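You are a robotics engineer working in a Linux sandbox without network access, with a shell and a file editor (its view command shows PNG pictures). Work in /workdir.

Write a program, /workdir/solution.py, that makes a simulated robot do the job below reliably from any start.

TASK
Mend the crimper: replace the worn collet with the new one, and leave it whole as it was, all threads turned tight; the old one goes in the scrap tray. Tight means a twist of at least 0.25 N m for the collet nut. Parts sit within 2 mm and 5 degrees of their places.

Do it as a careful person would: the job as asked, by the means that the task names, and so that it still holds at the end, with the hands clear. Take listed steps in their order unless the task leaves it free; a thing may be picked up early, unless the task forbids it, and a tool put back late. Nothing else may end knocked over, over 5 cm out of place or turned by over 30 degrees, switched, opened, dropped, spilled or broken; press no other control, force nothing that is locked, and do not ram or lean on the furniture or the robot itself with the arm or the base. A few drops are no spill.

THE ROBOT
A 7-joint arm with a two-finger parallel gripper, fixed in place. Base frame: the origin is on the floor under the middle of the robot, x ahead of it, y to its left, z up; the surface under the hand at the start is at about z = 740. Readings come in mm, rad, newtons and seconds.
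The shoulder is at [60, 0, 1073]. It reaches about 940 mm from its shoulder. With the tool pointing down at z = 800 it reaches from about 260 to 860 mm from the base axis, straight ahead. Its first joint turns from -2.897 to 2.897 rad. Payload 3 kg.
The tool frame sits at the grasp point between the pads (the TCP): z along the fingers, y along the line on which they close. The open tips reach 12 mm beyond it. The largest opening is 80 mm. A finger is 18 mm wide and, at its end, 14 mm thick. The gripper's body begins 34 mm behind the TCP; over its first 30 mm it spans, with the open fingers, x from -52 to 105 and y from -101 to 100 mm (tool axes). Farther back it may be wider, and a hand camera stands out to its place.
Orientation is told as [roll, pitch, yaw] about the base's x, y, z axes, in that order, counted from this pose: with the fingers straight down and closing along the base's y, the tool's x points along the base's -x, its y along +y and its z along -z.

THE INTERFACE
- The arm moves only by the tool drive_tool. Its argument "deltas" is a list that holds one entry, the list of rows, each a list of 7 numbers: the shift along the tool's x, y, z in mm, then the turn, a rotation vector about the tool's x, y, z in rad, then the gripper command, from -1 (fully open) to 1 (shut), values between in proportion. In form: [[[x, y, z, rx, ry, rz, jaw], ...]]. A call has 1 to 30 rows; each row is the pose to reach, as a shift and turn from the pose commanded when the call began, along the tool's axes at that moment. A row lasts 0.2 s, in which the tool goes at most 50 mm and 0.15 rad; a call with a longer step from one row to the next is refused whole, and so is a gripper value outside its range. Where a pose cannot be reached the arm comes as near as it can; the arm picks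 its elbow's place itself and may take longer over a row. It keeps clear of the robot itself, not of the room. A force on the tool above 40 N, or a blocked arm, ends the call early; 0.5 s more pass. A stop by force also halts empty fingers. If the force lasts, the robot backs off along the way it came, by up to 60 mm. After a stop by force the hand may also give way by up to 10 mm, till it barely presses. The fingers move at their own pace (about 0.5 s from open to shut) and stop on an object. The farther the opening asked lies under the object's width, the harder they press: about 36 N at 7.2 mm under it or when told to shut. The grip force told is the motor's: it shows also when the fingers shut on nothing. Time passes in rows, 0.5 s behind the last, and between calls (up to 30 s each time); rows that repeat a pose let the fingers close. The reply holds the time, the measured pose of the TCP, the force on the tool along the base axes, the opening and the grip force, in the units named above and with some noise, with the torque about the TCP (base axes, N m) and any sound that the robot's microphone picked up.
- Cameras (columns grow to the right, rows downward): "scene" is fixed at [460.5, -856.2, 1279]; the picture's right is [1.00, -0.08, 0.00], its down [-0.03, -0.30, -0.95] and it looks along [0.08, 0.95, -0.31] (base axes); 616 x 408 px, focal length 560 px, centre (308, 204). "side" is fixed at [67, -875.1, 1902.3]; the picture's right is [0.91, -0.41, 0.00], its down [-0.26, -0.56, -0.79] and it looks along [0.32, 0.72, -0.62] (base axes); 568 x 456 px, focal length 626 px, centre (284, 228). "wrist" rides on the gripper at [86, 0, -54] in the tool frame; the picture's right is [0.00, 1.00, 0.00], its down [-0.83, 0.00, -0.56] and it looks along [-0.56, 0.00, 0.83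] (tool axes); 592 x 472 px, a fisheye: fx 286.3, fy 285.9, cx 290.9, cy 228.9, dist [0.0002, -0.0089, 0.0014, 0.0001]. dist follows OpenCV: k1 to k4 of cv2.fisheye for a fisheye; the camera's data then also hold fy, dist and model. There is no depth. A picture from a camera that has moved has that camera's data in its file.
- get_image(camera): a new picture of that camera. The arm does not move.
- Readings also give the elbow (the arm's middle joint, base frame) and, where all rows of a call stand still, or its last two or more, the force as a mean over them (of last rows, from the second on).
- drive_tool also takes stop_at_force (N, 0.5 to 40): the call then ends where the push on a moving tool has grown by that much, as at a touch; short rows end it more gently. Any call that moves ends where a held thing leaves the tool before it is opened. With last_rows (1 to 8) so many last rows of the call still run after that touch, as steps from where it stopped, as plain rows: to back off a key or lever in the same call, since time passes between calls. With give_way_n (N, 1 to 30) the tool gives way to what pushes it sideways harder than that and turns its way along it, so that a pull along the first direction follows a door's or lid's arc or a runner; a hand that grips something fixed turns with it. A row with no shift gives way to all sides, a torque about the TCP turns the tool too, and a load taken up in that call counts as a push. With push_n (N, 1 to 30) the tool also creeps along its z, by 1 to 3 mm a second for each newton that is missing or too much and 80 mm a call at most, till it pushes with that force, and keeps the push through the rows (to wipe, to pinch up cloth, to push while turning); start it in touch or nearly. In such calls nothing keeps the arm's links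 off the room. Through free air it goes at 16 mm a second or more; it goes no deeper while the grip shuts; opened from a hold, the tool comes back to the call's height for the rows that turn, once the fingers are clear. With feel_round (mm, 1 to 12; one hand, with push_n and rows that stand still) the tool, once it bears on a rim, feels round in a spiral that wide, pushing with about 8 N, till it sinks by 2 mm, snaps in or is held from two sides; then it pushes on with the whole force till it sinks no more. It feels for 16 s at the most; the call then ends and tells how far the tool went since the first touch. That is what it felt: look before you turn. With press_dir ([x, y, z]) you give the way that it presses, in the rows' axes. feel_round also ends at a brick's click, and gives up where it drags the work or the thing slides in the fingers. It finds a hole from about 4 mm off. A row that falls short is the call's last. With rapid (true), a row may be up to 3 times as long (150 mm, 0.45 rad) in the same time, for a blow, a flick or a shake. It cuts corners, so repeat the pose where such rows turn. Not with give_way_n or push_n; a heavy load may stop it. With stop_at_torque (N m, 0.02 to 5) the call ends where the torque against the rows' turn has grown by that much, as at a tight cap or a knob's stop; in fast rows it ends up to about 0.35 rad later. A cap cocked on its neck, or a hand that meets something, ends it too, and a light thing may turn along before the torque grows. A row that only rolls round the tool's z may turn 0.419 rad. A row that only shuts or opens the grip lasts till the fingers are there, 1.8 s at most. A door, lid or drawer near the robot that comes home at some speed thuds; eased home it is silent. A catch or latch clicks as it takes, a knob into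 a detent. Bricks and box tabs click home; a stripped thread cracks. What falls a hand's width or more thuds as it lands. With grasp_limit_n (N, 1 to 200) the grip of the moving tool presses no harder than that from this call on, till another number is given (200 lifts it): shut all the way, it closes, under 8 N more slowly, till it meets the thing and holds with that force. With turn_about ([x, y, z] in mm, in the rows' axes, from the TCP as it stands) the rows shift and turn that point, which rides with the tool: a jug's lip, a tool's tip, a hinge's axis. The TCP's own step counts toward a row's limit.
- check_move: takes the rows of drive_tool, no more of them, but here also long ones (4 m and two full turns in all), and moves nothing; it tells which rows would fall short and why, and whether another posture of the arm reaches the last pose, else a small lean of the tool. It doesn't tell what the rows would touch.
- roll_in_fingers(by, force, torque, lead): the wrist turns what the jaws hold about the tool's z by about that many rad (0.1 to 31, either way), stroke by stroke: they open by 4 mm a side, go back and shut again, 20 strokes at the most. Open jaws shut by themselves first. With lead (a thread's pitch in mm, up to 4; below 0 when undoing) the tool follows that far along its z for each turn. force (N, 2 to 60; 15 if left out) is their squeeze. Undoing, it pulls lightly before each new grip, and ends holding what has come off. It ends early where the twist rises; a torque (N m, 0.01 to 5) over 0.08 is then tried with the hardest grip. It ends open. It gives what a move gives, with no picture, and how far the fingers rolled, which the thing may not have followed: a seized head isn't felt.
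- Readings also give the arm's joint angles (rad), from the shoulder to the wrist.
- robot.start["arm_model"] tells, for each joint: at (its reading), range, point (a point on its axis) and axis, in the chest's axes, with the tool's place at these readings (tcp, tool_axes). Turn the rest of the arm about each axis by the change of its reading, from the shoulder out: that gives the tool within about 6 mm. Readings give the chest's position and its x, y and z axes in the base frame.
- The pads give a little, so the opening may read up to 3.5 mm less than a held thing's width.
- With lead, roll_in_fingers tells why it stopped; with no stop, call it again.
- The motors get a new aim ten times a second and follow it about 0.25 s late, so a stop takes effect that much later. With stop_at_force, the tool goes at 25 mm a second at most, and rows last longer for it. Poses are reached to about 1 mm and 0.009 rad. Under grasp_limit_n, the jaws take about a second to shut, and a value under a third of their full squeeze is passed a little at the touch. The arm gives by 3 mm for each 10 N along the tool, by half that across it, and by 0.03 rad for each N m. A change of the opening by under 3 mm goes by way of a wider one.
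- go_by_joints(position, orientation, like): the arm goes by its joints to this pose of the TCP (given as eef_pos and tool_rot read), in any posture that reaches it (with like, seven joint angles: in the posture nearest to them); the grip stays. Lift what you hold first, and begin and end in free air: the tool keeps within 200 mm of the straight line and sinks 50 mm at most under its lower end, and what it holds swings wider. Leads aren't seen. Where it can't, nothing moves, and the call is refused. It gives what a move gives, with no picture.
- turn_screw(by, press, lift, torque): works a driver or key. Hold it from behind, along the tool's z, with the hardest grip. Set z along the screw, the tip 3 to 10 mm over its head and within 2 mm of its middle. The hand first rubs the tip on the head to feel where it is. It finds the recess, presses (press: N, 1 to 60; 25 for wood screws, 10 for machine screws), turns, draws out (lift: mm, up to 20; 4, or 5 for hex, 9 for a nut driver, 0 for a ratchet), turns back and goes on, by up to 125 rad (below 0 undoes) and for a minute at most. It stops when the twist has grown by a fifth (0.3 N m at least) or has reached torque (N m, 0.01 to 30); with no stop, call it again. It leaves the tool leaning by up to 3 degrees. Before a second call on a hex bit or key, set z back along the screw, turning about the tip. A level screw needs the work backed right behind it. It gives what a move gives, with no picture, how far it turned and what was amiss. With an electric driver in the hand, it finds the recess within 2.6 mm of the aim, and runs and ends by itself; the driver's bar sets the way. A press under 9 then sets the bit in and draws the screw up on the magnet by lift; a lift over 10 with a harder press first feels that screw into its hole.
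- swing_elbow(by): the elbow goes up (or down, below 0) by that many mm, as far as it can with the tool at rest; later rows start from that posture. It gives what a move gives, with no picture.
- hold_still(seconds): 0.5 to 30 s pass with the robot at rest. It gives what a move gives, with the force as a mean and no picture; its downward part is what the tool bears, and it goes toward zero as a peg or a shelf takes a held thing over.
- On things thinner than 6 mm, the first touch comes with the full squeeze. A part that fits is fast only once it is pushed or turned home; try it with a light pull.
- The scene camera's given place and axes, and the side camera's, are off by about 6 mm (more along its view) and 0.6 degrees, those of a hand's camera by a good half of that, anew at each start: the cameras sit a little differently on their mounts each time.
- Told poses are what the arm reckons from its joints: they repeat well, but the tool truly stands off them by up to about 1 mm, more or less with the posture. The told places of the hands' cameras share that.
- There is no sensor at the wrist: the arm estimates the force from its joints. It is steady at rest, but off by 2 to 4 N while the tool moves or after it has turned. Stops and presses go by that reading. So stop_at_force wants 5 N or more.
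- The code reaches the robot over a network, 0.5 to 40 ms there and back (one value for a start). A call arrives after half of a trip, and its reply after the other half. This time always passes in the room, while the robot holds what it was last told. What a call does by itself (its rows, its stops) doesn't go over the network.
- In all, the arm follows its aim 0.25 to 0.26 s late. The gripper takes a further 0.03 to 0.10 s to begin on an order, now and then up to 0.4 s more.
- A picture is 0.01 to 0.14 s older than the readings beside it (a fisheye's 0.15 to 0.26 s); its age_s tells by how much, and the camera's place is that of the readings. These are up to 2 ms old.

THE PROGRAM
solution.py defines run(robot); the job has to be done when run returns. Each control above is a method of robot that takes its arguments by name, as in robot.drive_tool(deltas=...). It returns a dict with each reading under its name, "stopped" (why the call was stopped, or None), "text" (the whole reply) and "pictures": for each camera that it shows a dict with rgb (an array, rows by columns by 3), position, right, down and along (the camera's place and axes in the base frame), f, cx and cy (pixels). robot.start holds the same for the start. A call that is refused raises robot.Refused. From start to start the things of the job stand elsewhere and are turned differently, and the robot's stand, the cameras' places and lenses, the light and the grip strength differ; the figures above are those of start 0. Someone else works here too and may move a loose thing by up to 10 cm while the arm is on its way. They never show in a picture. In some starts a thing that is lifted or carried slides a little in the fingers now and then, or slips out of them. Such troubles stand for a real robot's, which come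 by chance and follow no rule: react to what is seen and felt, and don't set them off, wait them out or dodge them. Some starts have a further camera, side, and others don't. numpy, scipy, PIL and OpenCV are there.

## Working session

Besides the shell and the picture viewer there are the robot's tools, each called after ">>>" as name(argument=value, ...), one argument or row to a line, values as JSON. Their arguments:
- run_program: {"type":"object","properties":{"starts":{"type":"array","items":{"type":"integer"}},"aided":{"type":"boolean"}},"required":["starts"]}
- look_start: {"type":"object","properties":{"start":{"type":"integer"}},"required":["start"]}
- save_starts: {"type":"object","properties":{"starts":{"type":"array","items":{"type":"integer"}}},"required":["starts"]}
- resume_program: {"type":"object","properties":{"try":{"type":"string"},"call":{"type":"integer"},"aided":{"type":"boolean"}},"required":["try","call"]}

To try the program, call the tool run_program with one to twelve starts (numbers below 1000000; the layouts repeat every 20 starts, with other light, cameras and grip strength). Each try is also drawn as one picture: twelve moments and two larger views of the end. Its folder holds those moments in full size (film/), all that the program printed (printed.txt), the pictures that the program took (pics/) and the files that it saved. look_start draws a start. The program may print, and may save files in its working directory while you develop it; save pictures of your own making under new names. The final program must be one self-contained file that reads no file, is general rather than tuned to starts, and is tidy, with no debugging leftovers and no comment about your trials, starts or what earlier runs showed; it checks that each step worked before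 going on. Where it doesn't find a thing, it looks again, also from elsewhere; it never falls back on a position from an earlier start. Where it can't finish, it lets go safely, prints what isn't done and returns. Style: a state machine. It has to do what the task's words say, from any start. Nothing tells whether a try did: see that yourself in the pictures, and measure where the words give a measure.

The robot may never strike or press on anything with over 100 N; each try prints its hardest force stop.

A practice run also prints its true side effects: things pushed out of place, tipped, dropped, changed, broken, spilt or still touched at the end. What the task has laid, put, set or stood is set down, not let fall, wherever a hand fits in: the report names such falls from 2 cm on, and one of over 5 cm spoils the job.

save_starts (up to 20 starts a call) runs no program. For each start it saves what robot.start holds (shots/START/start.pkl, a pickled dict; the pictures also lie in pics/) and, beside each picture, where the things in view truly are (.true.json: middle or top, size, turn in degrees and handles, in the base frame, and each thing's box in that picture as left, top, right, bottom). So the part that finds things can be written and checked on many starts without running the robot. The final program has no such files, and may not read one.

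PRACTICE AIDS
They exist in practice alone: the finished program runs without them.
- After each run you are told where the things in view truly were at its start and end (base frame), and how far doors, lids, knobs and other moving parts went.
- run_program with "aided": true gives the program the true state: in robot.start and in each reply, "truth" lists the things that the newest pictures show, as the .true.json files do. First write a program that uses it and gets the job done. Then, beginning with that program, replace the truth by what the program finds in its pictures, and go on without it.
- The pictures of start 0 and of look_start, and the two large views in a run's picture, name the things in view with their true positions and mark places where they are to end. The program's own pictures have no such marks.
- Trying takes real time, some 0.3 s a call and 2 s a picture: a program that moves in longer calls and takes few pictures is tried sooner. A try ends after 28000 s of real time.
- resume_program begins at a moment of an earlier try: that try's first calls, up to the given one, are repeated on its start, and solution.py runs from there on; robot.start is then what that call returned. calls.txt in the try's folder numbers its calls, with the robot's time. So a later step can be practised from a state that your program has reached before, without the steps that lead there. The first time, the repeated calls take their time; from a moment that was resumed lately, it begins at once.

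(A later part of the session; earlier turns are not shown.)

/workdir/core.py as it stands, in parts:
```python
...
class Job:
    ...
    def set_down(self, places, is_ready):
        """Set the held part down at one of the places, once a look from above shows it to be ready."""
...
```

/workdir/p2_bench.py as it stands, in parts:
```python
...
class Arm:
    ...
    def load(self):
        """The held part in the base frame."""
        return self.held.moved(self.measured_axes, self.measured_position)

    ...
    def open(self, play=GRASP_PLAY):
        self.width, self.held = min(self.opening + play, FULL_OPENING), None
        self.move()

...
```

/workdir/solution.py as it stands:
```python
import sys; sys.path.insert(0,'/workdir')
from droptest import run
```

```bash
cd /workdir; echo 14; grep -A32 "DROP collet nut" runs/033_start14/log.txt | cut -c1-165; echo 17; grep -A5 "DROP" runs/033_start17/log.txt | cut -c1-165;  grep -B5 -A1 "TOUCH" runs/033_start17/log.txt | cut -c1-165; echo 7; grep -A28 "DROP new collet" runs/033_start7/log.txt | cut -c1-150
```

```text
14
DROP collet nut [425.6 320.7 885.9]
Setback (take off the collet nut): the collet nut slipped out of the fingers
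  #24 candidates [('0.29', [701.0, 364.0, 761.0]), ('0.23', [613.0, 359.0, 762.0]), ('0.23', [700.0, 265.0, 757.0])]
  #26 candidates [('0.25', [336.0, 36.0, 757.0]), ('0.24', [533.0, 204.0, 762.0]), ('0.24', [656.0, 259.0, 756.0])]
  #28 candidates [('0.41', [769.0, 3.0, 759.0]), ('0.36', [727.0, 98.0, 762.0]), ('0.32', [728.0, 98.0, 761.0])]
  #30 inspect [769.1    2.85 758.75] [-0.26 -0.95  0.13] False
  #32 inspect [726.79  98.27 761.57] [-0.03 -1.    0.05] False
  #34 inspect [588.66 381.73 761.34] [ 0.69 -0.72 -0.06] False
  #36 candidates [('0.57', [465.0, 376.0, 772.0]), ('0.45', [771.0, 540.0, 763.0]), ('0.44', [770.0, 540.0, 761.0])]
  #38 inspect [464.83 375.89 771.88] [-1.    0.01  0.02] 0.39
  #38 search collet nut [478.2  365.64 759.74] [0.   1.   0.01] err [ -8.8   94.64 737.74] true tilt 90
  #39 locate collet nut [471.18 356.6  759.74] lean 1.56 0.40 err [-15.82  85.6  737.74] true tilt 90
  #40 locate collet nut [470.72 353.93 759.74] lean 1.56 0.39 err [-16.28  82.93 737.74] true tilt 90
    TOUCH empty [470.78 358.43 805.3 ] 759.7897697801047
Setback (take off the collet nut): the fingers met something on their way down
  #41 locate collet nut [470.53 361.01 759.74] lean 1.56 0.42 err [-16.47  90.01 737.74] true tilt 90
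  #42 locate collet nut [470.58 361.3  759.74] lean 1.56 0.47 err [-16.42  90.3  737.74] true tilt 90
    TOUCH empty [470.63 365.8  804.8 ] 759.7899496826011
Setback (take off the collet nut): the fingers met something on their way down
  #43 locate collet nut [470.75 353.46 759.74] lean 1.56 0.36 err [-16.25  82.46 737.74] true tilt 90
  #46 candidates [('0.47', [386.0, 568.0, 761.0]), ('0.39', [386.0, 567.0, 761.0]), ('0.30', [688.0, 480.0, 762.0])]
  #48 inspect [386.35 567.59 761.32] [ 1.   -0.05 -0.  ] False
  #50 inspect [688.4  479.55 761.62] [0.94 0.33 0.01] False
  #52 candidates [('0.24', [337.0, 35.0, 758.0]), ('0.23', [509.0, 321.0, 851.0]), ('0.23', [651.0, 362.0, 756.0])]
  #54 candidates [('0.34', [726.0, 98.0, 763.0]), ('0.33', [591.0, 384.0, 762.0]), ('0.31', [729.0, 98.0, 761.0])]
  #56 inspect [725.72  98.03 762.63] [-0.04 -1.    0.05] False
  #58 inspect [591.33 384.33 761.95] [ 0.7  -0.71 -0.06] False
  #60 candidates [('0.56', [465.0, 375.0, 771.0]), ('0.41', [705.0, 540.0, 762.0]), ('0.41', [712.0, 540.0, 761.0])]
  #62 inspect [465.21 375.4  771.13] [-1.    0.01  0.01] 0.43
  #62 search collet nut [477.86 365.46 760.02] [0.01 1.   0.02] err [ -9.14  94.46 738.02] true tilt 90
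  #65 candidates [('0.49', [389.0, 567.0, 761.0]), ('0.40', [389.0, 567.0, 761.0]), ('0.27', [688.0, 479.0, 761.0])]
  #67 inspect [389.03 566.99 761.27] [ 1.   -0.02  0.01] False
  #69 candidates [('0.23', [337.0, 35.0, 758.0]), ('0.23', [452.0, 367.0, 774.0]), ('0.23', [508.0, 321.0, 852.0])]
17
DROP finger guard [416.2 269.4 909. ]
Setback (take off the finger guard): the finger guard slipped out of the fingers
  #13 candidates [('0.03', [485.0, 362.0, 769.0]), ('0.03', [484.0, 363.0, 770.0]), ('0.02', [485.0, 228.0, 768.0])]
  #15 candidates [('0.03', [493.0, 365.0, 769.0]), ('0.03', [495.0, 366.0, 769.0]), ('0.02', [484.0, 249.0, 769.0])]
  #17 candidates [('0.34', [792.0, 137.0, 772.0]), ('0.31', [786.0, 131.0, 770.0]), ('0.31', [772.0, 117.0, 769.0])]
  #19 inspect [791.64 137.23 772.09] [-0.19  0.98 -0.07] False
  #118 candidates [('0.39', [766.0, 107.0, 769.0]), ('0.35', [767.0, 108.0, 767.0]), ('0.34', [761.0, 121.0, 770.0])]
  #120 inspect [765.94 107.47 768.66] [ 0.01 -0.07 -1.  ] 0.43
  #120 search finger guard [760.03 117.99 772.12] [1.   0.01 0.06] err [2190.03 1127.99  743.12] true tilt 90
  #121 locate finger guard [768.97 114.48 772.12] lean 1.51 0.42 err [2198.97 1124.48  743.12] true tilt 90
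  #122 locate finger guard [768.58 115.23 772.12] lean 1.51 0.44 err [2198.58 1125.23  743.12] true tilt 90
    TOUCH empty [755.6  115.11 840.5 ] 771.2870069155665
Setback (take off the finger guard): the fingers met something on their way down
7
DROP new collet [461.3 368.7 869.9]
Setback (fit the new collet): the new collet slipped out of the fingers
  #31 candidates [('0.55', [512.0, 125.0, 750.0]), ('0.54', [512.0, 126.0, 750.0]), ('0.33', [512.0, 126.0, 750.0])]
  #33 inspect [511.68 125.34 749.55] [ 0.23 -0.97  0.  ] 0.71
  #33 search new collet [512.36 125.05 749.79] [ 0.2  -0.98 -0.  ] err [ 0.36 -0.95 -0.21] true tilt 90
  #34 locate new collet [512.82 124.88 749.79] lean 1.57 0.53 err [ 0.82 -1.12 -0.21] true tilt 90
  #35 locate new collet [512.76 124.74 749.79] lean 1.57 0.52 err [ 0.76 -1.26 -0.21] true tilt 90
    take [0.63 0.   8.25] [0.8 0.  0.6] o 19.2 yaw 1.78 tilt 0.65
  #36 hold [ 0.3  -0.2   8.24] 2.219 0.49 err [1.07 0.33 0.23] true tilt 90
    touch True foot [334.07 474.22 749.69] lean 1.57 yaw 2.00 tilt 0.65 t 360.0
  #37 locate new collet [341.21 455.92 749.93] lean 1.57 0.75 err [ 1.21 -1.08 -0.07] true tilt 90
    take [-0.5   0.    4.97] [0.98 0.   0.2 ] o 19.0 yaw 2.00 tilt 0.20
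  #38 hold [-3.31 -0.04  7.46] 1.763 0.66 err [ 1.92 -1.4  -1.07] true tilt 88
    touch True foot [541.25 235.22 748.27] lean 1.56 yaw -0.40 tilt 0.20 t 388.8
  #39 locate new collet [521.76 242.77 749.93] lean 1.57 0.59 err [ 0.76 -1.23 -0.07] true tilt 90
    take [0.22 0.   5.27] [-0.  1.  0.] o 37.4 yaw 1.16 tilt -0.10
  #40 hold [ 0.27 -0.24  5.27] 2.339 0.61 err [ 0.57 -0.93  0.43] true tilt 91
    touch True foot [526.23 180.39 750.17] lean 1.57 yaw 0.40 tilt 0.00 t 415.5
  #41 locate new collet [516.75 196.65 749.93] lean 1.57 0.67 err [ 0.75 -0.35 -0.07] true tilt 90
    take [0.36 0.   3.96] [ 1. -0.  0.] o 18.7 yaw -1.16 tilt 0.00
  #42 hold [ 0.29 -0.22  3.96] 1.573 0.60 err [ 0.56 -0.57 -0.46] true tilt 90
    touch True foot [539.61 235.35 750.04] lean 1.57 yaw -0.40 tilt 0.00 t 441.8
Setback (fit the new collet): the new collet doesn't stand
  #43 locate new collet [520.72 240.6  749.93] lean 1.57 0.71 err [ 0.72 -0.4  -0.07] true tilt 90
  #44 locate new collet [520.87 240.35 749.93] lean 1.57 0.66 err [ 0.87 -0.65 -0.07] true tilt 90
    take [0.46 0.   4.07] [ 1. -0. -0.] o 18.7 yaw -0.40 tilt 0.00
  #45 hold [ 0.45 -0.13  4.07] 1.569 0.61 err [ 1.14 -1.65  0.13] true tilt 90
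    touch True foot [539.01 235.68 750.03] lean 1.57 yaw -0.40 tilt 0.00 t 468.0
  #46 locate new collet [520.39 241.33 749.93] lean 1.57 0.66 err [ 0.39 -0.67 -0.07] true tilt 90
```

```bash
cd /workdir && echo 9; grep "roll\|Twist" runs/033_start9/log.txt | cut -c1-165; echo 13; grep -A16 "DROP thrust" runs/033_start13/log.txt | cut -c1-165; python3 - <<'EOF'
import pickle,glob
for d in sorted(glob.glob('/workdir/runs/033_*')):
    g=[pickle.load(open(f,'rb'))['last']['grip_force'] for f in sorted(glob.glob(d+'/x_*set_down.pkl'))[:1]]
    print(d[-11:],g,[l.split()[-3] for l in open(d+'/log.txt') if l.startswith('Twist')])
EOF
```

```text
9
    roll 17.802 None [610.1, 369.2, 831.5] [-0.002, 0.0, -1.761] 
    roll 1.99 the twist at the wrist rose to the torque asked for [610.3, 369.4, 831.0] [0.0, 0.003, 0.844] 
Twist on the collet nut: 0.22 N m
    roll 5.149 the twist at the wrist rose to the torque asked for [615.4, 374.0, 832.7] [-0.005, -0.009, 0.751] 
Twist on the collet nut: 0.29 N m
    roll 9.25 None [611.6, 370.5, 831.8] [-0.002, 0.005, 0.197] 
    roll 3.037 the twist at the wrist rose to the torque asked for [609.7, 369.1, 835.8] [0.0, -0.007, 0.166] 
Twist on the collet nut: 0.28 N m
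    roll 0.541 the twist at the wrist rose to the torque asked for [609.1, 369.5, 828.4] [-0.002, -0.005, -0.183] 
Twist on the collet nut: 0.34 N m
13
DROP thrust ring [470.  214.6 878.3]
Setback (fit the thrust ring): the thrust ring slipped out of the fingers
  #30 candidates [('0.93', [440.0, 153.0, 744.0]), ('0.93', [440.0, 153.0, 744.0]), ('0.93', [440.0, 153.0, 745.0])]
  #32 inspect [439.9  152.88 744.29] [0.01 0.03 1.  ] 0.92
  #32 search thrust ring [440.01 153.52 745.84] [-0.01  0.02  1.  ] err [ 0.01  0.52 -0.16] true tilt 0
  #33 locate thrust ring [439.74 153.51 745.84] lean 0.02 0.80 err [-0.26  0.51 -0.16] true tilt 0
Setback (fit the thrust ring): the fingers didn't close on the thrust ring
  #36 candidates [('0.94', [413.0, 204.0, 745.0]), ('0.94', [413.0, 204.0, 745.0]), ('0.94', [413.0, 204.0, 745.0])]
  #38 inspect [412.72 204.38 745.33] [0.   0.02 1.  ] 0.90
  #38 search thrust ring [412.7  203.64 745.53] [-0.02  0.02  1.  ] err [ 0.7  -0.36 -0.47] true tilt 0
  #39 locate thrust ring [412.74 203.64 745.53] lean 0.02 0.87 err [ 0.74 -0.36 -0.47] true tilt 0
    take [2.32 0.   9.09] [-0.31  0.   -0.95] o 29.2 yaw 1.40 tilt -0.30
  #40 hold [1.96 0.03 8.79] -0.341 0.69 err [ 1.54  0.13 -0.16] true tilt 1
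    touch True foot [510.38 270.19 825.27] lean 0.00 yaw 0.00 tilt -0.34 t 369.4
  #41 locate thrust ring [509.17 270.16 831.16] lean 0.00 0.87 err [0.17 0.16 0.16] true tilt 0
Done: fit the thrust ring
  #42 locate collet nut [500.38 131.79 756.66] lean 0.00 0.75 err [ 0.38 -0.21  0.66] true tilt 0
033_start10 [28.0] ['0.38']
033_start13 [27.7] ['0.41']
033_start14 [32.4] []
033_start17 [] []
/033_start4 [30.4] ['0.40']
/033_start6 [32.5] ['0.46']
/033_start7 [29.4] ['0.40']
/033_start9 [30.7] ['0.22', '0.29', '0.28', '0.34']
```

```bash
cd /workdir && ls && cat mk.sh && wc -l p1_vision.py p2_bench.py p3_job.py && cat drop.json
```

```text
__pycache__
aided.py
core.py
crop.py
dev
drop.json
droptest.py
exp1.py
exp2.py
exp3.py
exp4.py
exp5.py
exp6.py
exp7.py
exp8.py
exp9.py
harness.py
lib.py
mk.sh
mont.py
p1_vision.py
p2_bench.py
p3_job.py
pics
runs
shots
sm.sh
solution.py
start0
tile.py
zt.py
#!/bin/bash
# mk.sh [module]: build core.py; solution.py runs the dev module, or is the program itself without one
cd /workdir; cat p1_vision.py p2_bench.py p3_job.py > core.py; python3 -c "import core" || exit 1
if [ -n "$1" ]; then printf "import sys; sys.path.insert(0,'/workdir')\nfrom $1 import run\n" > solution.py; else cp core.py solution.py; fi
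  430 p1_vision.py
  400 p2_bench.py
  682 p3_job.py
 1512 total
{"seed":1,"max":3,"p":{"finger guard":0.4,"collet nut":0.4,"thrust ring":0.4,"new collet":0.6,"worn collet":0.6}}
```

```bash
cd /workdir && cat p1_vision.py
```

```text
"""Replace a crimper's worn collet with the new one.

From the spindle up the crimper carries a collet, a thrust ring, a collet nut and a
finger guard. All are turned parts, so each is found by fitting the outline of a few
stacked drums to the edges in the wrist camera's pictures. Lengths are in mm, angles
in rad, forces in N.
"""
import contextlib
import enum
import itertools
from dataclasses import dataclass, replace
from typing import NamedTuple

import cv2
import numpy as np
from scipy.spatial.transform import Rotation

UP = np.array([0., 0., 1.])
TOOL_DOWN = np.diag([-1., 1., -1.])
NOMINAL_TABLE = 740.
WORK_RADIUS = 450.
CLUTTER = 85.          # height taken for unknown things on the table
TALLEST = 280.         # and for the tallest
GOOD_MATCH = .3        # least agreement of a model with a picture where the thing is expected
SURE_MATCH = .45       # and where it isn't

TIP_REACH = 12.        # finger tips beyond the TCP
PALM_DEPTH = 34.       # gripper body behind the TCP
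WRIST_DEPTH = 207.     # and the wrist
FULL_OPENING = 80.
GRASP_PLAY = 18.       # by this much the fingers open wider than a part to take it
RELEASE_PLAY = 11.     # and by this much to let it go
GRIP_FORCE = 34.
TOUCH_FORCE = 7.

PITCH = 1.5
THREAD_LENGTH = 5.3
STROKE = 2.6
STROKE_LEAD = PITCH * STROKE / (2 * np.pi)
NUT_PULL = 3.2         # lift that tries whether the nut is on its thread
TIGHT = 0.25           # N m
TIGHTENING_TORQUE = 0.4


# ---------------------------------------------------------------- shapes

@dataclass(frozen=True)
class Shape:
    """A turned part. Heights run along its axis, from its foot."""
    name: str
    drums: tuple          # (radius, from, to) of the solid cylinders
    rims: tuple           # (radius, height) of the circles that show as edges
    colour: str = "grey"
    seat: float = 0.      # height of its foot over the table when it is fitted
    hold: float = 0.      # height at which the TCP takes it
    settles: float = 0.   # let go with less lean than this, it drops onto its foot
    reversible: bool = False

    @property
    def radius(self):
        return max(drum[0] for drum in self.drums)

    @property
    def height(self):
        return max(drum[2] for drum in self.drums)


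CRIMPER = Shape("crimper", ((54.7, 46, 49.7), (25, 49.7, 60), (15.8, 69, 74.5)),
                ((54.7, 49.7), (25, 49.7), (25, 60), (15.8, 74.5), (10.5, 74.5)))
GUARD = Shape("finger guard", ((29.4, .4, 55.7), (27.4, 55.7, 58)),
              ((29.45, .4), (29.4, 55.7), (27.4, 57.9), (8.7, 58), (26, 0)),
              "yellow", seat=50, hold=42, settles=.55)
NUT = Shape("collet nut", ((21.6, 0, 31.8), (20.5, 31.8, 33)),
            ((21.7, .1), (21.6, 31.8), (20.5, 33), (8.1, 33), (16.5, 0)),
            "grey", seat=67.7, hold=21, settles=.6)
RING = Shape("thrust ring", ((14.9, 0, 11.2), (14, 11.2, 12)), ((14.95, .6), (14.9, 11.2), (7.9, 12), (7.9, 0)),
             "blue", seat=85, hold=14.5, settles=.8, reversible=True)
NEW = Shape("new collet", ((9.9, 0, 24.2), (6.8, 24.2, 38)),
            ((9.8, .9), (9.9, 24.2), (6.8, 37), (4.1, 38), (4.1, 0)),
            "yellow", seat=61, hold=28, settles=.4)
WORN = replace(NEW, name="worn collet", colour="brown")
TRAY = Shape("scrap tray", ((55, 0, 30),), (), "red")

PLATE_TOP, PLATE_REACH, DECK_TOP = 10., 95., 50.
TRAY_SIZE, TRAY_FLOOR = np.array([110., 90.]), 4.
LEAFLET_SLOPE = 1.45

# Tests on redness and yellowness, both logarithmic and against the table's.
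COLOURS = {
    "yellow": lambda red, yellow: (yellow > .5) & (red > -.05) & (red < .5 * yellow),
    "brown": lambda red, yellow: (red > .3) & (red > .55 * yellow) & (red < 1.4 * yellow),
    "red": lambda red, yellow: (red > .6) & (red > 1.2 * yellow),
    "blue": lambda red, yellow: (yellow < -.4) & (red < -.15),
    "grey": lambda red, yellow: (abs(red) < .22) & (abs(yellow) < .38),
}


def unit(vectors):
    return vectors / (np.linalg.norm(vectors, axis=-1, keepdims=True) + 1e-12)


def turn(rotation_vector):
    return cv2.Rodrigues(np.array(rotation_vector, float))[0]


def tool_axes(yaw, tilt=0.):
    """The tool pointing down, turned by yaw, its camera side raised by tilt."""
    return turn(UP * yaw) @ TOOL_DOWN @ turn([0, tilt, 0])


def circle(radius, height, count, start=0.):
    angles = start + np.linspace(0, 2 * np.pi, count, endpoint=False)
    return np.c_[radius * np.cos(angles), radius * np.sin(angles), np.full(count, float(height))]


def grid(*ranges):
    return np.array(list(itertools.product(*ranges)), float)


def disc(radius):
    return cv2.getStructuringElement(cv2.MORPH_ELLIPSE, (2 * radius + 1, 2 * radius + 1))


@dataclass
class Body:
    """A shape at a pose. The last column of axes runs from its foot to its top."""
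    shape: Shape
    centre: np.ndarray
    axes: np.ndarray

    @classmethod
    def standing(cls, shape, xy, foot_height):
        return cls(shape, np.array([*xy[:2], foot_height + shape.height / 2]), np.eye(3))

    @property
    def axis(self):
        return self.axes[:, 2]

    @property
    def foot(self):
        return self.centre - self.axis * self.shape.height / 2

    @property
    def lean(self):
        return np.arccos(np.clip(self.axis[2], -1, 1))

    def moved(self, rotation, shift):
        return Body(self.shape, rotation @ self.centre + shift, rotation @ self.axes)

    def reversed(self):
        return Body(self.shape, self.centre, self.axes * [1, -1, -1])

    def to_world(self, points):
        return points @ self.axes.T + self.foot

    def corners(self):
        """Points on the end circles of its drums; their hull holds the body."""
        return self.to_world(np.vstack([circle(radius, height, 24) for radius, *ends in self.shape.drums
                                        for height in ends]))

    def inner_points(self):
        radius, low, high = self.shape.drums[0]
        return self.to_world(np.vstack([circle(.75 * radius, low + (high - low) * part, 10, part)
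                                        for part in (.2, .5, .8)]))

    def hides(self, points, eye):
        """Which of the points have this body between them and the eye."""
        start, ray = (points - self.foot) @ self.axes, (eye - points) @ self.axes
        across = (ray[:, :2] ** 2).sum(1) + 1e-9
        nearest = -(start[:, :2] * ray[:, :2]).sum(1) / across
        gap = (start[:, :2] ** 2).sum(1) / across - nearest ** 2
        hidden = np.zeros(len(points), bool)
        for radius, low, high in self.shape.drums:
            half = np.sqrt(np.maximum((radius - .3) ** 2 / across - gap, 0))
            ends = (np.array([[low + .3], [high - .3]]) - start[:, 2]) / (ray[:, 2] + 1e-9)
            hidden |= (np.maximum(np.maximum(nearest - half, ends.min(0)), 0)
                       < np.minimum(nearest + half, ends.max(0)))
        return hidden

    def outline(self, eye):
        """Points and tangents, in the body's own frame, of the edges that show from the eye."""
        local_eye = (eye - self.foot) @ self.axes
        distance, bearing = np.hypot(*local_eye[:2]), np.arctan2(local_eye[1], local_eye[0])
        points, tangents = [], []
        for radius, height in self.shape.rims:
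            count = int(16 + 2.5 * radius)
            points.append(circle(radius, height, count))
            tangents.append(circle(1, 0, count, np.pi / 2))
        for radius, low, high in self.shape.drums:
            heights = np.arange(low + 2, high - 1, 2.)
            for side in (-1, 1) if distance > radius else ():
                base = circle(radius, 0, 1, bearing + side * np.arccos(radius / distance))
                points.append(base + np.outer(heights, UP))
                tangents.append(np.tile(UP, (len(heights), 1)))
        points, tangents = np.vstack(points), np.vstack(tangents)
        shown = ~self.hides(self.to_world(points), eye)
        return points[shown], tangents[shown]


class Tray(Body):
    """An open box, long along its own x."""

    def rectangle(self, margin, height):
        return self.to_world(grid((-1, 1), (-1, 1), [1]) * [*(TRAY_SIZE / 2 + margin), height])

    def holds(self, point):
        return (abs((point - self.centre) @ self.axes)[:2] < TRAY_SIZE / 2 - 5).all()

    def inner_points(self):
        return self.to_world(grid((-.8, -.4, 0, .4, .8), (-.8, 0, .8), [1]) * [*TRAY_SIZE / 2, TRAY.height])

    def hides(self, points, eye):
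        return np.zeros(len(points), bool)

    def outline(self, eye):
        """The straight stretches of its rim, and of its base where a wall faces the eye."""
        local_eye, points, tangents = (eye - self.foot) @ self.axes, [], []
        for across, side in itertools.product((0, 1), (-1, 1)):
            normal, along = side * np.eye(3)[across], np.eye(3)[1 - across]
            half_width, half_length = TRAY_SIZE[across] / 2, TRAY_SIZE[1 - across] / 2
            edge = np.outer(np.arange(9 - half_length, half_length - 8, 3), along) + normal * half_width
            for height in (TRAY.height - 1, 1) if local_eye @ normal > half_width + 15 else (TRAY.height - 1,):
                points.append(edge + height * UP)
                tangents.append(np.tile(along, (len(edge), 1)))
        return np.vstack(points), np.vstack(tangents)


def lying(shape, xy, support, heading):
    return Body(shape, np.array([*xy[:2], support + shape.radius]), turn(UP * heading) @ turn([0, np.pi / 2, 0]))


def resting_poses(shape, xy, support, headings):
    """The ways a part can rest on a level surface: on its foot, on its top, on its side."""
    upright = Body.standing(shape, xy, support)
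    poses = [upright] if shape.reversible else [upright, upright.reversed()]
    return poses + [lying(shape, xy, support, heading) for heading in np.arange(headings) * 2 * np.pi / headings]


# ---------------------------------------------------------------- pictures

class Camera:
    """The wrist camera: its lens, its place on the hand and its colour cast."""

    def __init__(self, picture, position, axes):
        self.focus = np.array([picture["f"], picture["fy"]])
        self.middle = np.array([picture["cx"], picture["cy"]])
        self.distortion = np.array([*picture["dist"][::-1], 1.])
        self.told_place = (np.array(picture["position"]) - position) @ axes
        self.told_axes = np.array([picture[key] for key in ("right", "down", "along")]) @ axes
        self.cast = np.zeros(3, np.float32)
        self.correct(np.zeros(6))

    def correct(self, error):
        self.place = self.told_place + error[:3]
        self.axes = turn(error[3:]) @ self.told_axes


class View:
    """A wrist picture with the pose of the hand that took it."""

    def __init__(self, camera, rgb, position, axes, opening):
        self.camera, self.position, self.axes, self.opening = camera, position, axes, opening
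        rgb = rgb.astype(np.float32)
        self.size = np.array(rgb.shape[1::-1])
        self.image = cv2.GaussianBlur(np.sqrt(rgb + 6), (0, 0), .7)
        red, green, blue = cv2.split(np.log(cv2.GaussianBlur(rgb, (0, 0), 1.2) + 8))
        self.tint = cv2.merge([red - green, (red + green) / 2 - blue, (red + green + blue) / 3])
        soft = cv2.GaussianBlur(self.image, (0, 0), .7)
        dx, dy = cv2.Sobel(soft, -1, 1, 0) / 8, cv2.Sobel(soft, -1, 0, 1) / 8
        xx, yy, xy = (dx * dx).sum(2), (dy * dy).sum(2), (dx * dy).sum(2)
        self.steepness = np.sqrt(xx + yy)
        # Edge directions as doubled angles, so that the sign of the contrast drops out.
        self.edges = cv2.merge([xx - yy, 2 * xy]) / (xx + yy + .15 ** 2)[..., None]
        self.soft_edges = cv2.GaussianBlur(self.edges, (0, 0), 1.5)

    @property
    def eye(self):
        return self.position + self.axes @ self.camera.place

    def project(self, points):
        ray = (points - self.eye) @ (self.axes @ self.camera.axes.T)
        off_axis = np.hypot(ray[..., 0], ray[..., 1]) + 1e-9
        angle = np.arctan2(off_axis, ray[..., 2])
        bent = angle * np.polyval(self.camera.distortion, angle ** 2)
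        return ray[..., :2] * (bent / off_axis)[..., None] * self.camera.focus + self.camera.middle

    def read(self, image, points):
        """The image's values where the points appear."""
        column, row = np.clip(np.rint(self.project(points)), 0, self.size - 1).astype(int).T
        return image[row, column]

    def shows(self, points, bodies=()):
        """Which points are in the picture, behind neither the hand nor one of the bodies."""
        pixels = self.project(points)
        shown = ((pixels > 6) & (pixels < self.size - 7)).all(1)
        shown &= np.linalg.norm(pixels - self.size / 2, axis=1) < self.size[0] / 2
        start = (points - self.position) @ self.axes
        ray = self.camera.place - start
        start[:, 1], ray[:, 1] = abs(start[:, 1]), ray[:, 1] * np.sign(start[:, 1])
        pad = self.opening / 2
        for box in (((-52, -110, -120), (24, 110, -PALM_DEPTH)),
                    ((-10, pad + .5, -10), (10, pad + 16, 13)),
                    ((-13, pad + 5, -36), (13, pad + 29, -7))):
            crossing = (np.array(box)[:, None] - start) / (ray + 1e-9)
            shown &= np.maximum(crossing.min(0).max(1), 0) >= crossing.max(0).min(1)
        for body in bodies:
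            shown &= ~body.hides(points, self.eye)
        return shown

    def silhouette(self, body, margin):
        """Which pixels are on the body or within the margin round it."""
        hull = cv2.convexHull(np.rint(self.project(body.corners())).astype(np.int32))
        return cv2.dilate(cv2.fillConvexPoly(np.zeros(self.size[::-1], np.uint8), hull, 1), disc(margin)) > 0

    def coloured(self, colour):
        return COLOURS[colour](*cv2.split(self.tint - self.camera.cast)[:2])

    def bare_table(self):
        """The largest smooth patch that has the table's colour."""
        plain = (self.steepness < .17) & (abs(self.tint - self.camera.cast)[..., :2].max(2) < .13)
        plain = cv2.morphologyEx(plain.astype(np.uint8), cv2.MORPH_OPEN, disc(3))
        _, labels, stats, _ = cv2.connectedComponentsWithStats(plain, connectivity=4)
        return labels == 1 + np.argmax([*stats[1:, cv2.CC_STAT_AREA], 0])

    def outline(self, body, others):
        """The body's visible edge points (own frame), their pixels and their normals."""
        local, tangents = body.outline(self.eye)
        points = body.to_world(local)
        shown = self.shows(points, [other for other in others if other is not body])
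        pixels = self.project(points[shown])
        along = unit(self.project(points[shown] + .1 * tangents[shown] @ body.axes.T) - pixels)
        return local[shown], pixels, along[:, ::-1] * [1, -1]

    def snap(self, pixels, normals, reach):
        """Move each pixel along its normal onto an edge; also tell how clear that edge is."""
        steps = np.arange(-reach - 1, reach + 1.01, .5)
        line = pixels[:, None] + normals[:, None] * steps[:, None]
        beside = 1.2 * normals[:, None, ::-1] * [1, -1]
        profile = sum(cv2.remap(self.image, (line + side * beside).astype(np.float32), None, cv2.INTER_CUBIC)
                      for side in (-1, 0, 1)) / 3
        slope = np.linalg.norm(profile[:, 2:] - profile[:, :-2], axis=2)
        before, here, after, steps = slope[:, :-2], slope[:, 1:-1], slope[:, 2:], steps[2:-2]
        merit = np.sqrt(here) * ((here > before) & (here >= after)) * np.exp(-.85 * (steps / reach) ** 2)
        best = np.arange(len(pixels)), merit.argmax(1)
        bend = np.minimum(before[best] - 2 * here[best] + after[best], -1e-6)
        shift = steps[best[1]] + np.clip(.25 * (before[best] - after[best]) / bend, -.5, .5)
        clearness = np.clip((here[best] - .1) / .5, 0, 1) * (merit[best] > 0)
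        return pixels + normals * shift[:, None], clearness


# ---------------------------------------------------------------- fitting

def fit(views, bodies, others, adjust, spread, reaches=(4, 3, 2, 2)):
    """Pull the bodies' outlines onto the edges of the views.

    adjust(x) puts the model into state x; spread tells how far each entry of x may be from zero.
    """
    x, prior = np.zeros(len(spread)), np.array(spread, float) ** -2.
    for reach in reaches:
        matches = []
        for view, body in itertools.product(views, bodies):
            local, pixels, normals = view.outline(body, [*bodies, *others])
            if len(local):
                matches.append((view, body, local, normals, *view.snap(pixels, normals, reach)))
        if not matches:
            return
        clearness = np.concatenate([match[-1] for match in matches])

        def misses(state):
            adjust(state)
            return np.concatenate([((view.project(body.to_world(local)) - edge) * normals).sum(1)
                                   for view, body, local, normals, edge, _ in matches])

        miss = misses(x)
        slopes = np.array([(misses(x + 1e-4 * step) - miss) / 1e-4 for step in np.eye(len(x))]).T
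        for _ in range(3):
            weights = .5 * clearness / (1 + (4 * miss / reach) ** 2)
            x = x - np.linalg.solve(slopes.T @ (slopes * weights[:, None]) + np.diag(prior),
                                    slopes.T @ (weights * miss) + prior * x)
            miss = misses(x)


def fitted(guess, views, others, spread, frame=np.eye(3), reaches=(4, 3, 2, 2)):
    """The guess, shifted along and turned about the frame's axes till it fits the views."""
    body = replace(guess)

    def adjust(x):
        body.centre = guess.centre + frame @ x[:3]
        body.axes = turn(frame @ x[3:]) @ guess.axes

    fit(views, [body], others, adjust, spread, reaches)
    return body


def agreement(body, views, others, shifts=None):
    """How well edges and colour bear the body out, up to 1; with shifts, roughly, for each shift."""
    rough = shifts is not None
    shifts = shifts if rough else np.zeros((1, 3))
    edge_sum, edge_count, colour_sum, colour_count = np.zeros(len(shifts)), 0, np.zeros(len(shifts)), 0
    for view in views:
        _, pixels, normals = view.outline(body, others)
        inner = body.inner_points()
        inner = inner[view.shows(inner, [other for other in others if other is not body])]
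        if not len(pixels) or not len(inner):
            continue
        offsets = (view.project(body.centre + shifts) - view.project(body.centre))[:, None]
        found = cv2.remap(view.soft_edges if rough else view.edges,
                          (pixels + offsets).astype(np.float32), None, cv2.INTER_LINEAR)
        edge_sum += found[..., 0] @ (normals[:, 0] ** 2 - normals[:, 1] ** 2) + found[..., 1] @ (2 * normals.prod(1))
        edge_count += len(pixels)
        tint = cv2.remap(view.tint, (view.project(inner) + offsets).astype(np.float32), None, cv2.INTER_NEAREST)
        colour_sum += COLOURS[body.shape.colour](*np.moveaxis(tint - view.camera.cast, 2, 0)[:2]).sum(1)
        colour_count += len(inner)
    enough = (20 + 2 * body.shape.radius) * len(views)
    score = edge_sum / max(edge_count, enough) * np.minimum(colour_sum / max(colour_count, 1) / .6, 1)
    return score if rough else score[0]


def best_shifts(guesses, views, others, shifts, keep):
    """The few guesses that agree best with the views, each moved by its best shift."""
    ranked = []
    for guess in guesses:
        scores = agreement(guess, views, others, shifts)
        ranked.append((scores.max(), replace(guess, centre=guess.centre + shifts[scores.argmax()])))
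    return [body for _, body in sorted(ranked, key=lambda pair: -pair[0])[:keep]]


def level_shifts(reach, step):
    steps = np.arange(-reach, reach + .01, step)
    return grid(steps, steps, [0])
```

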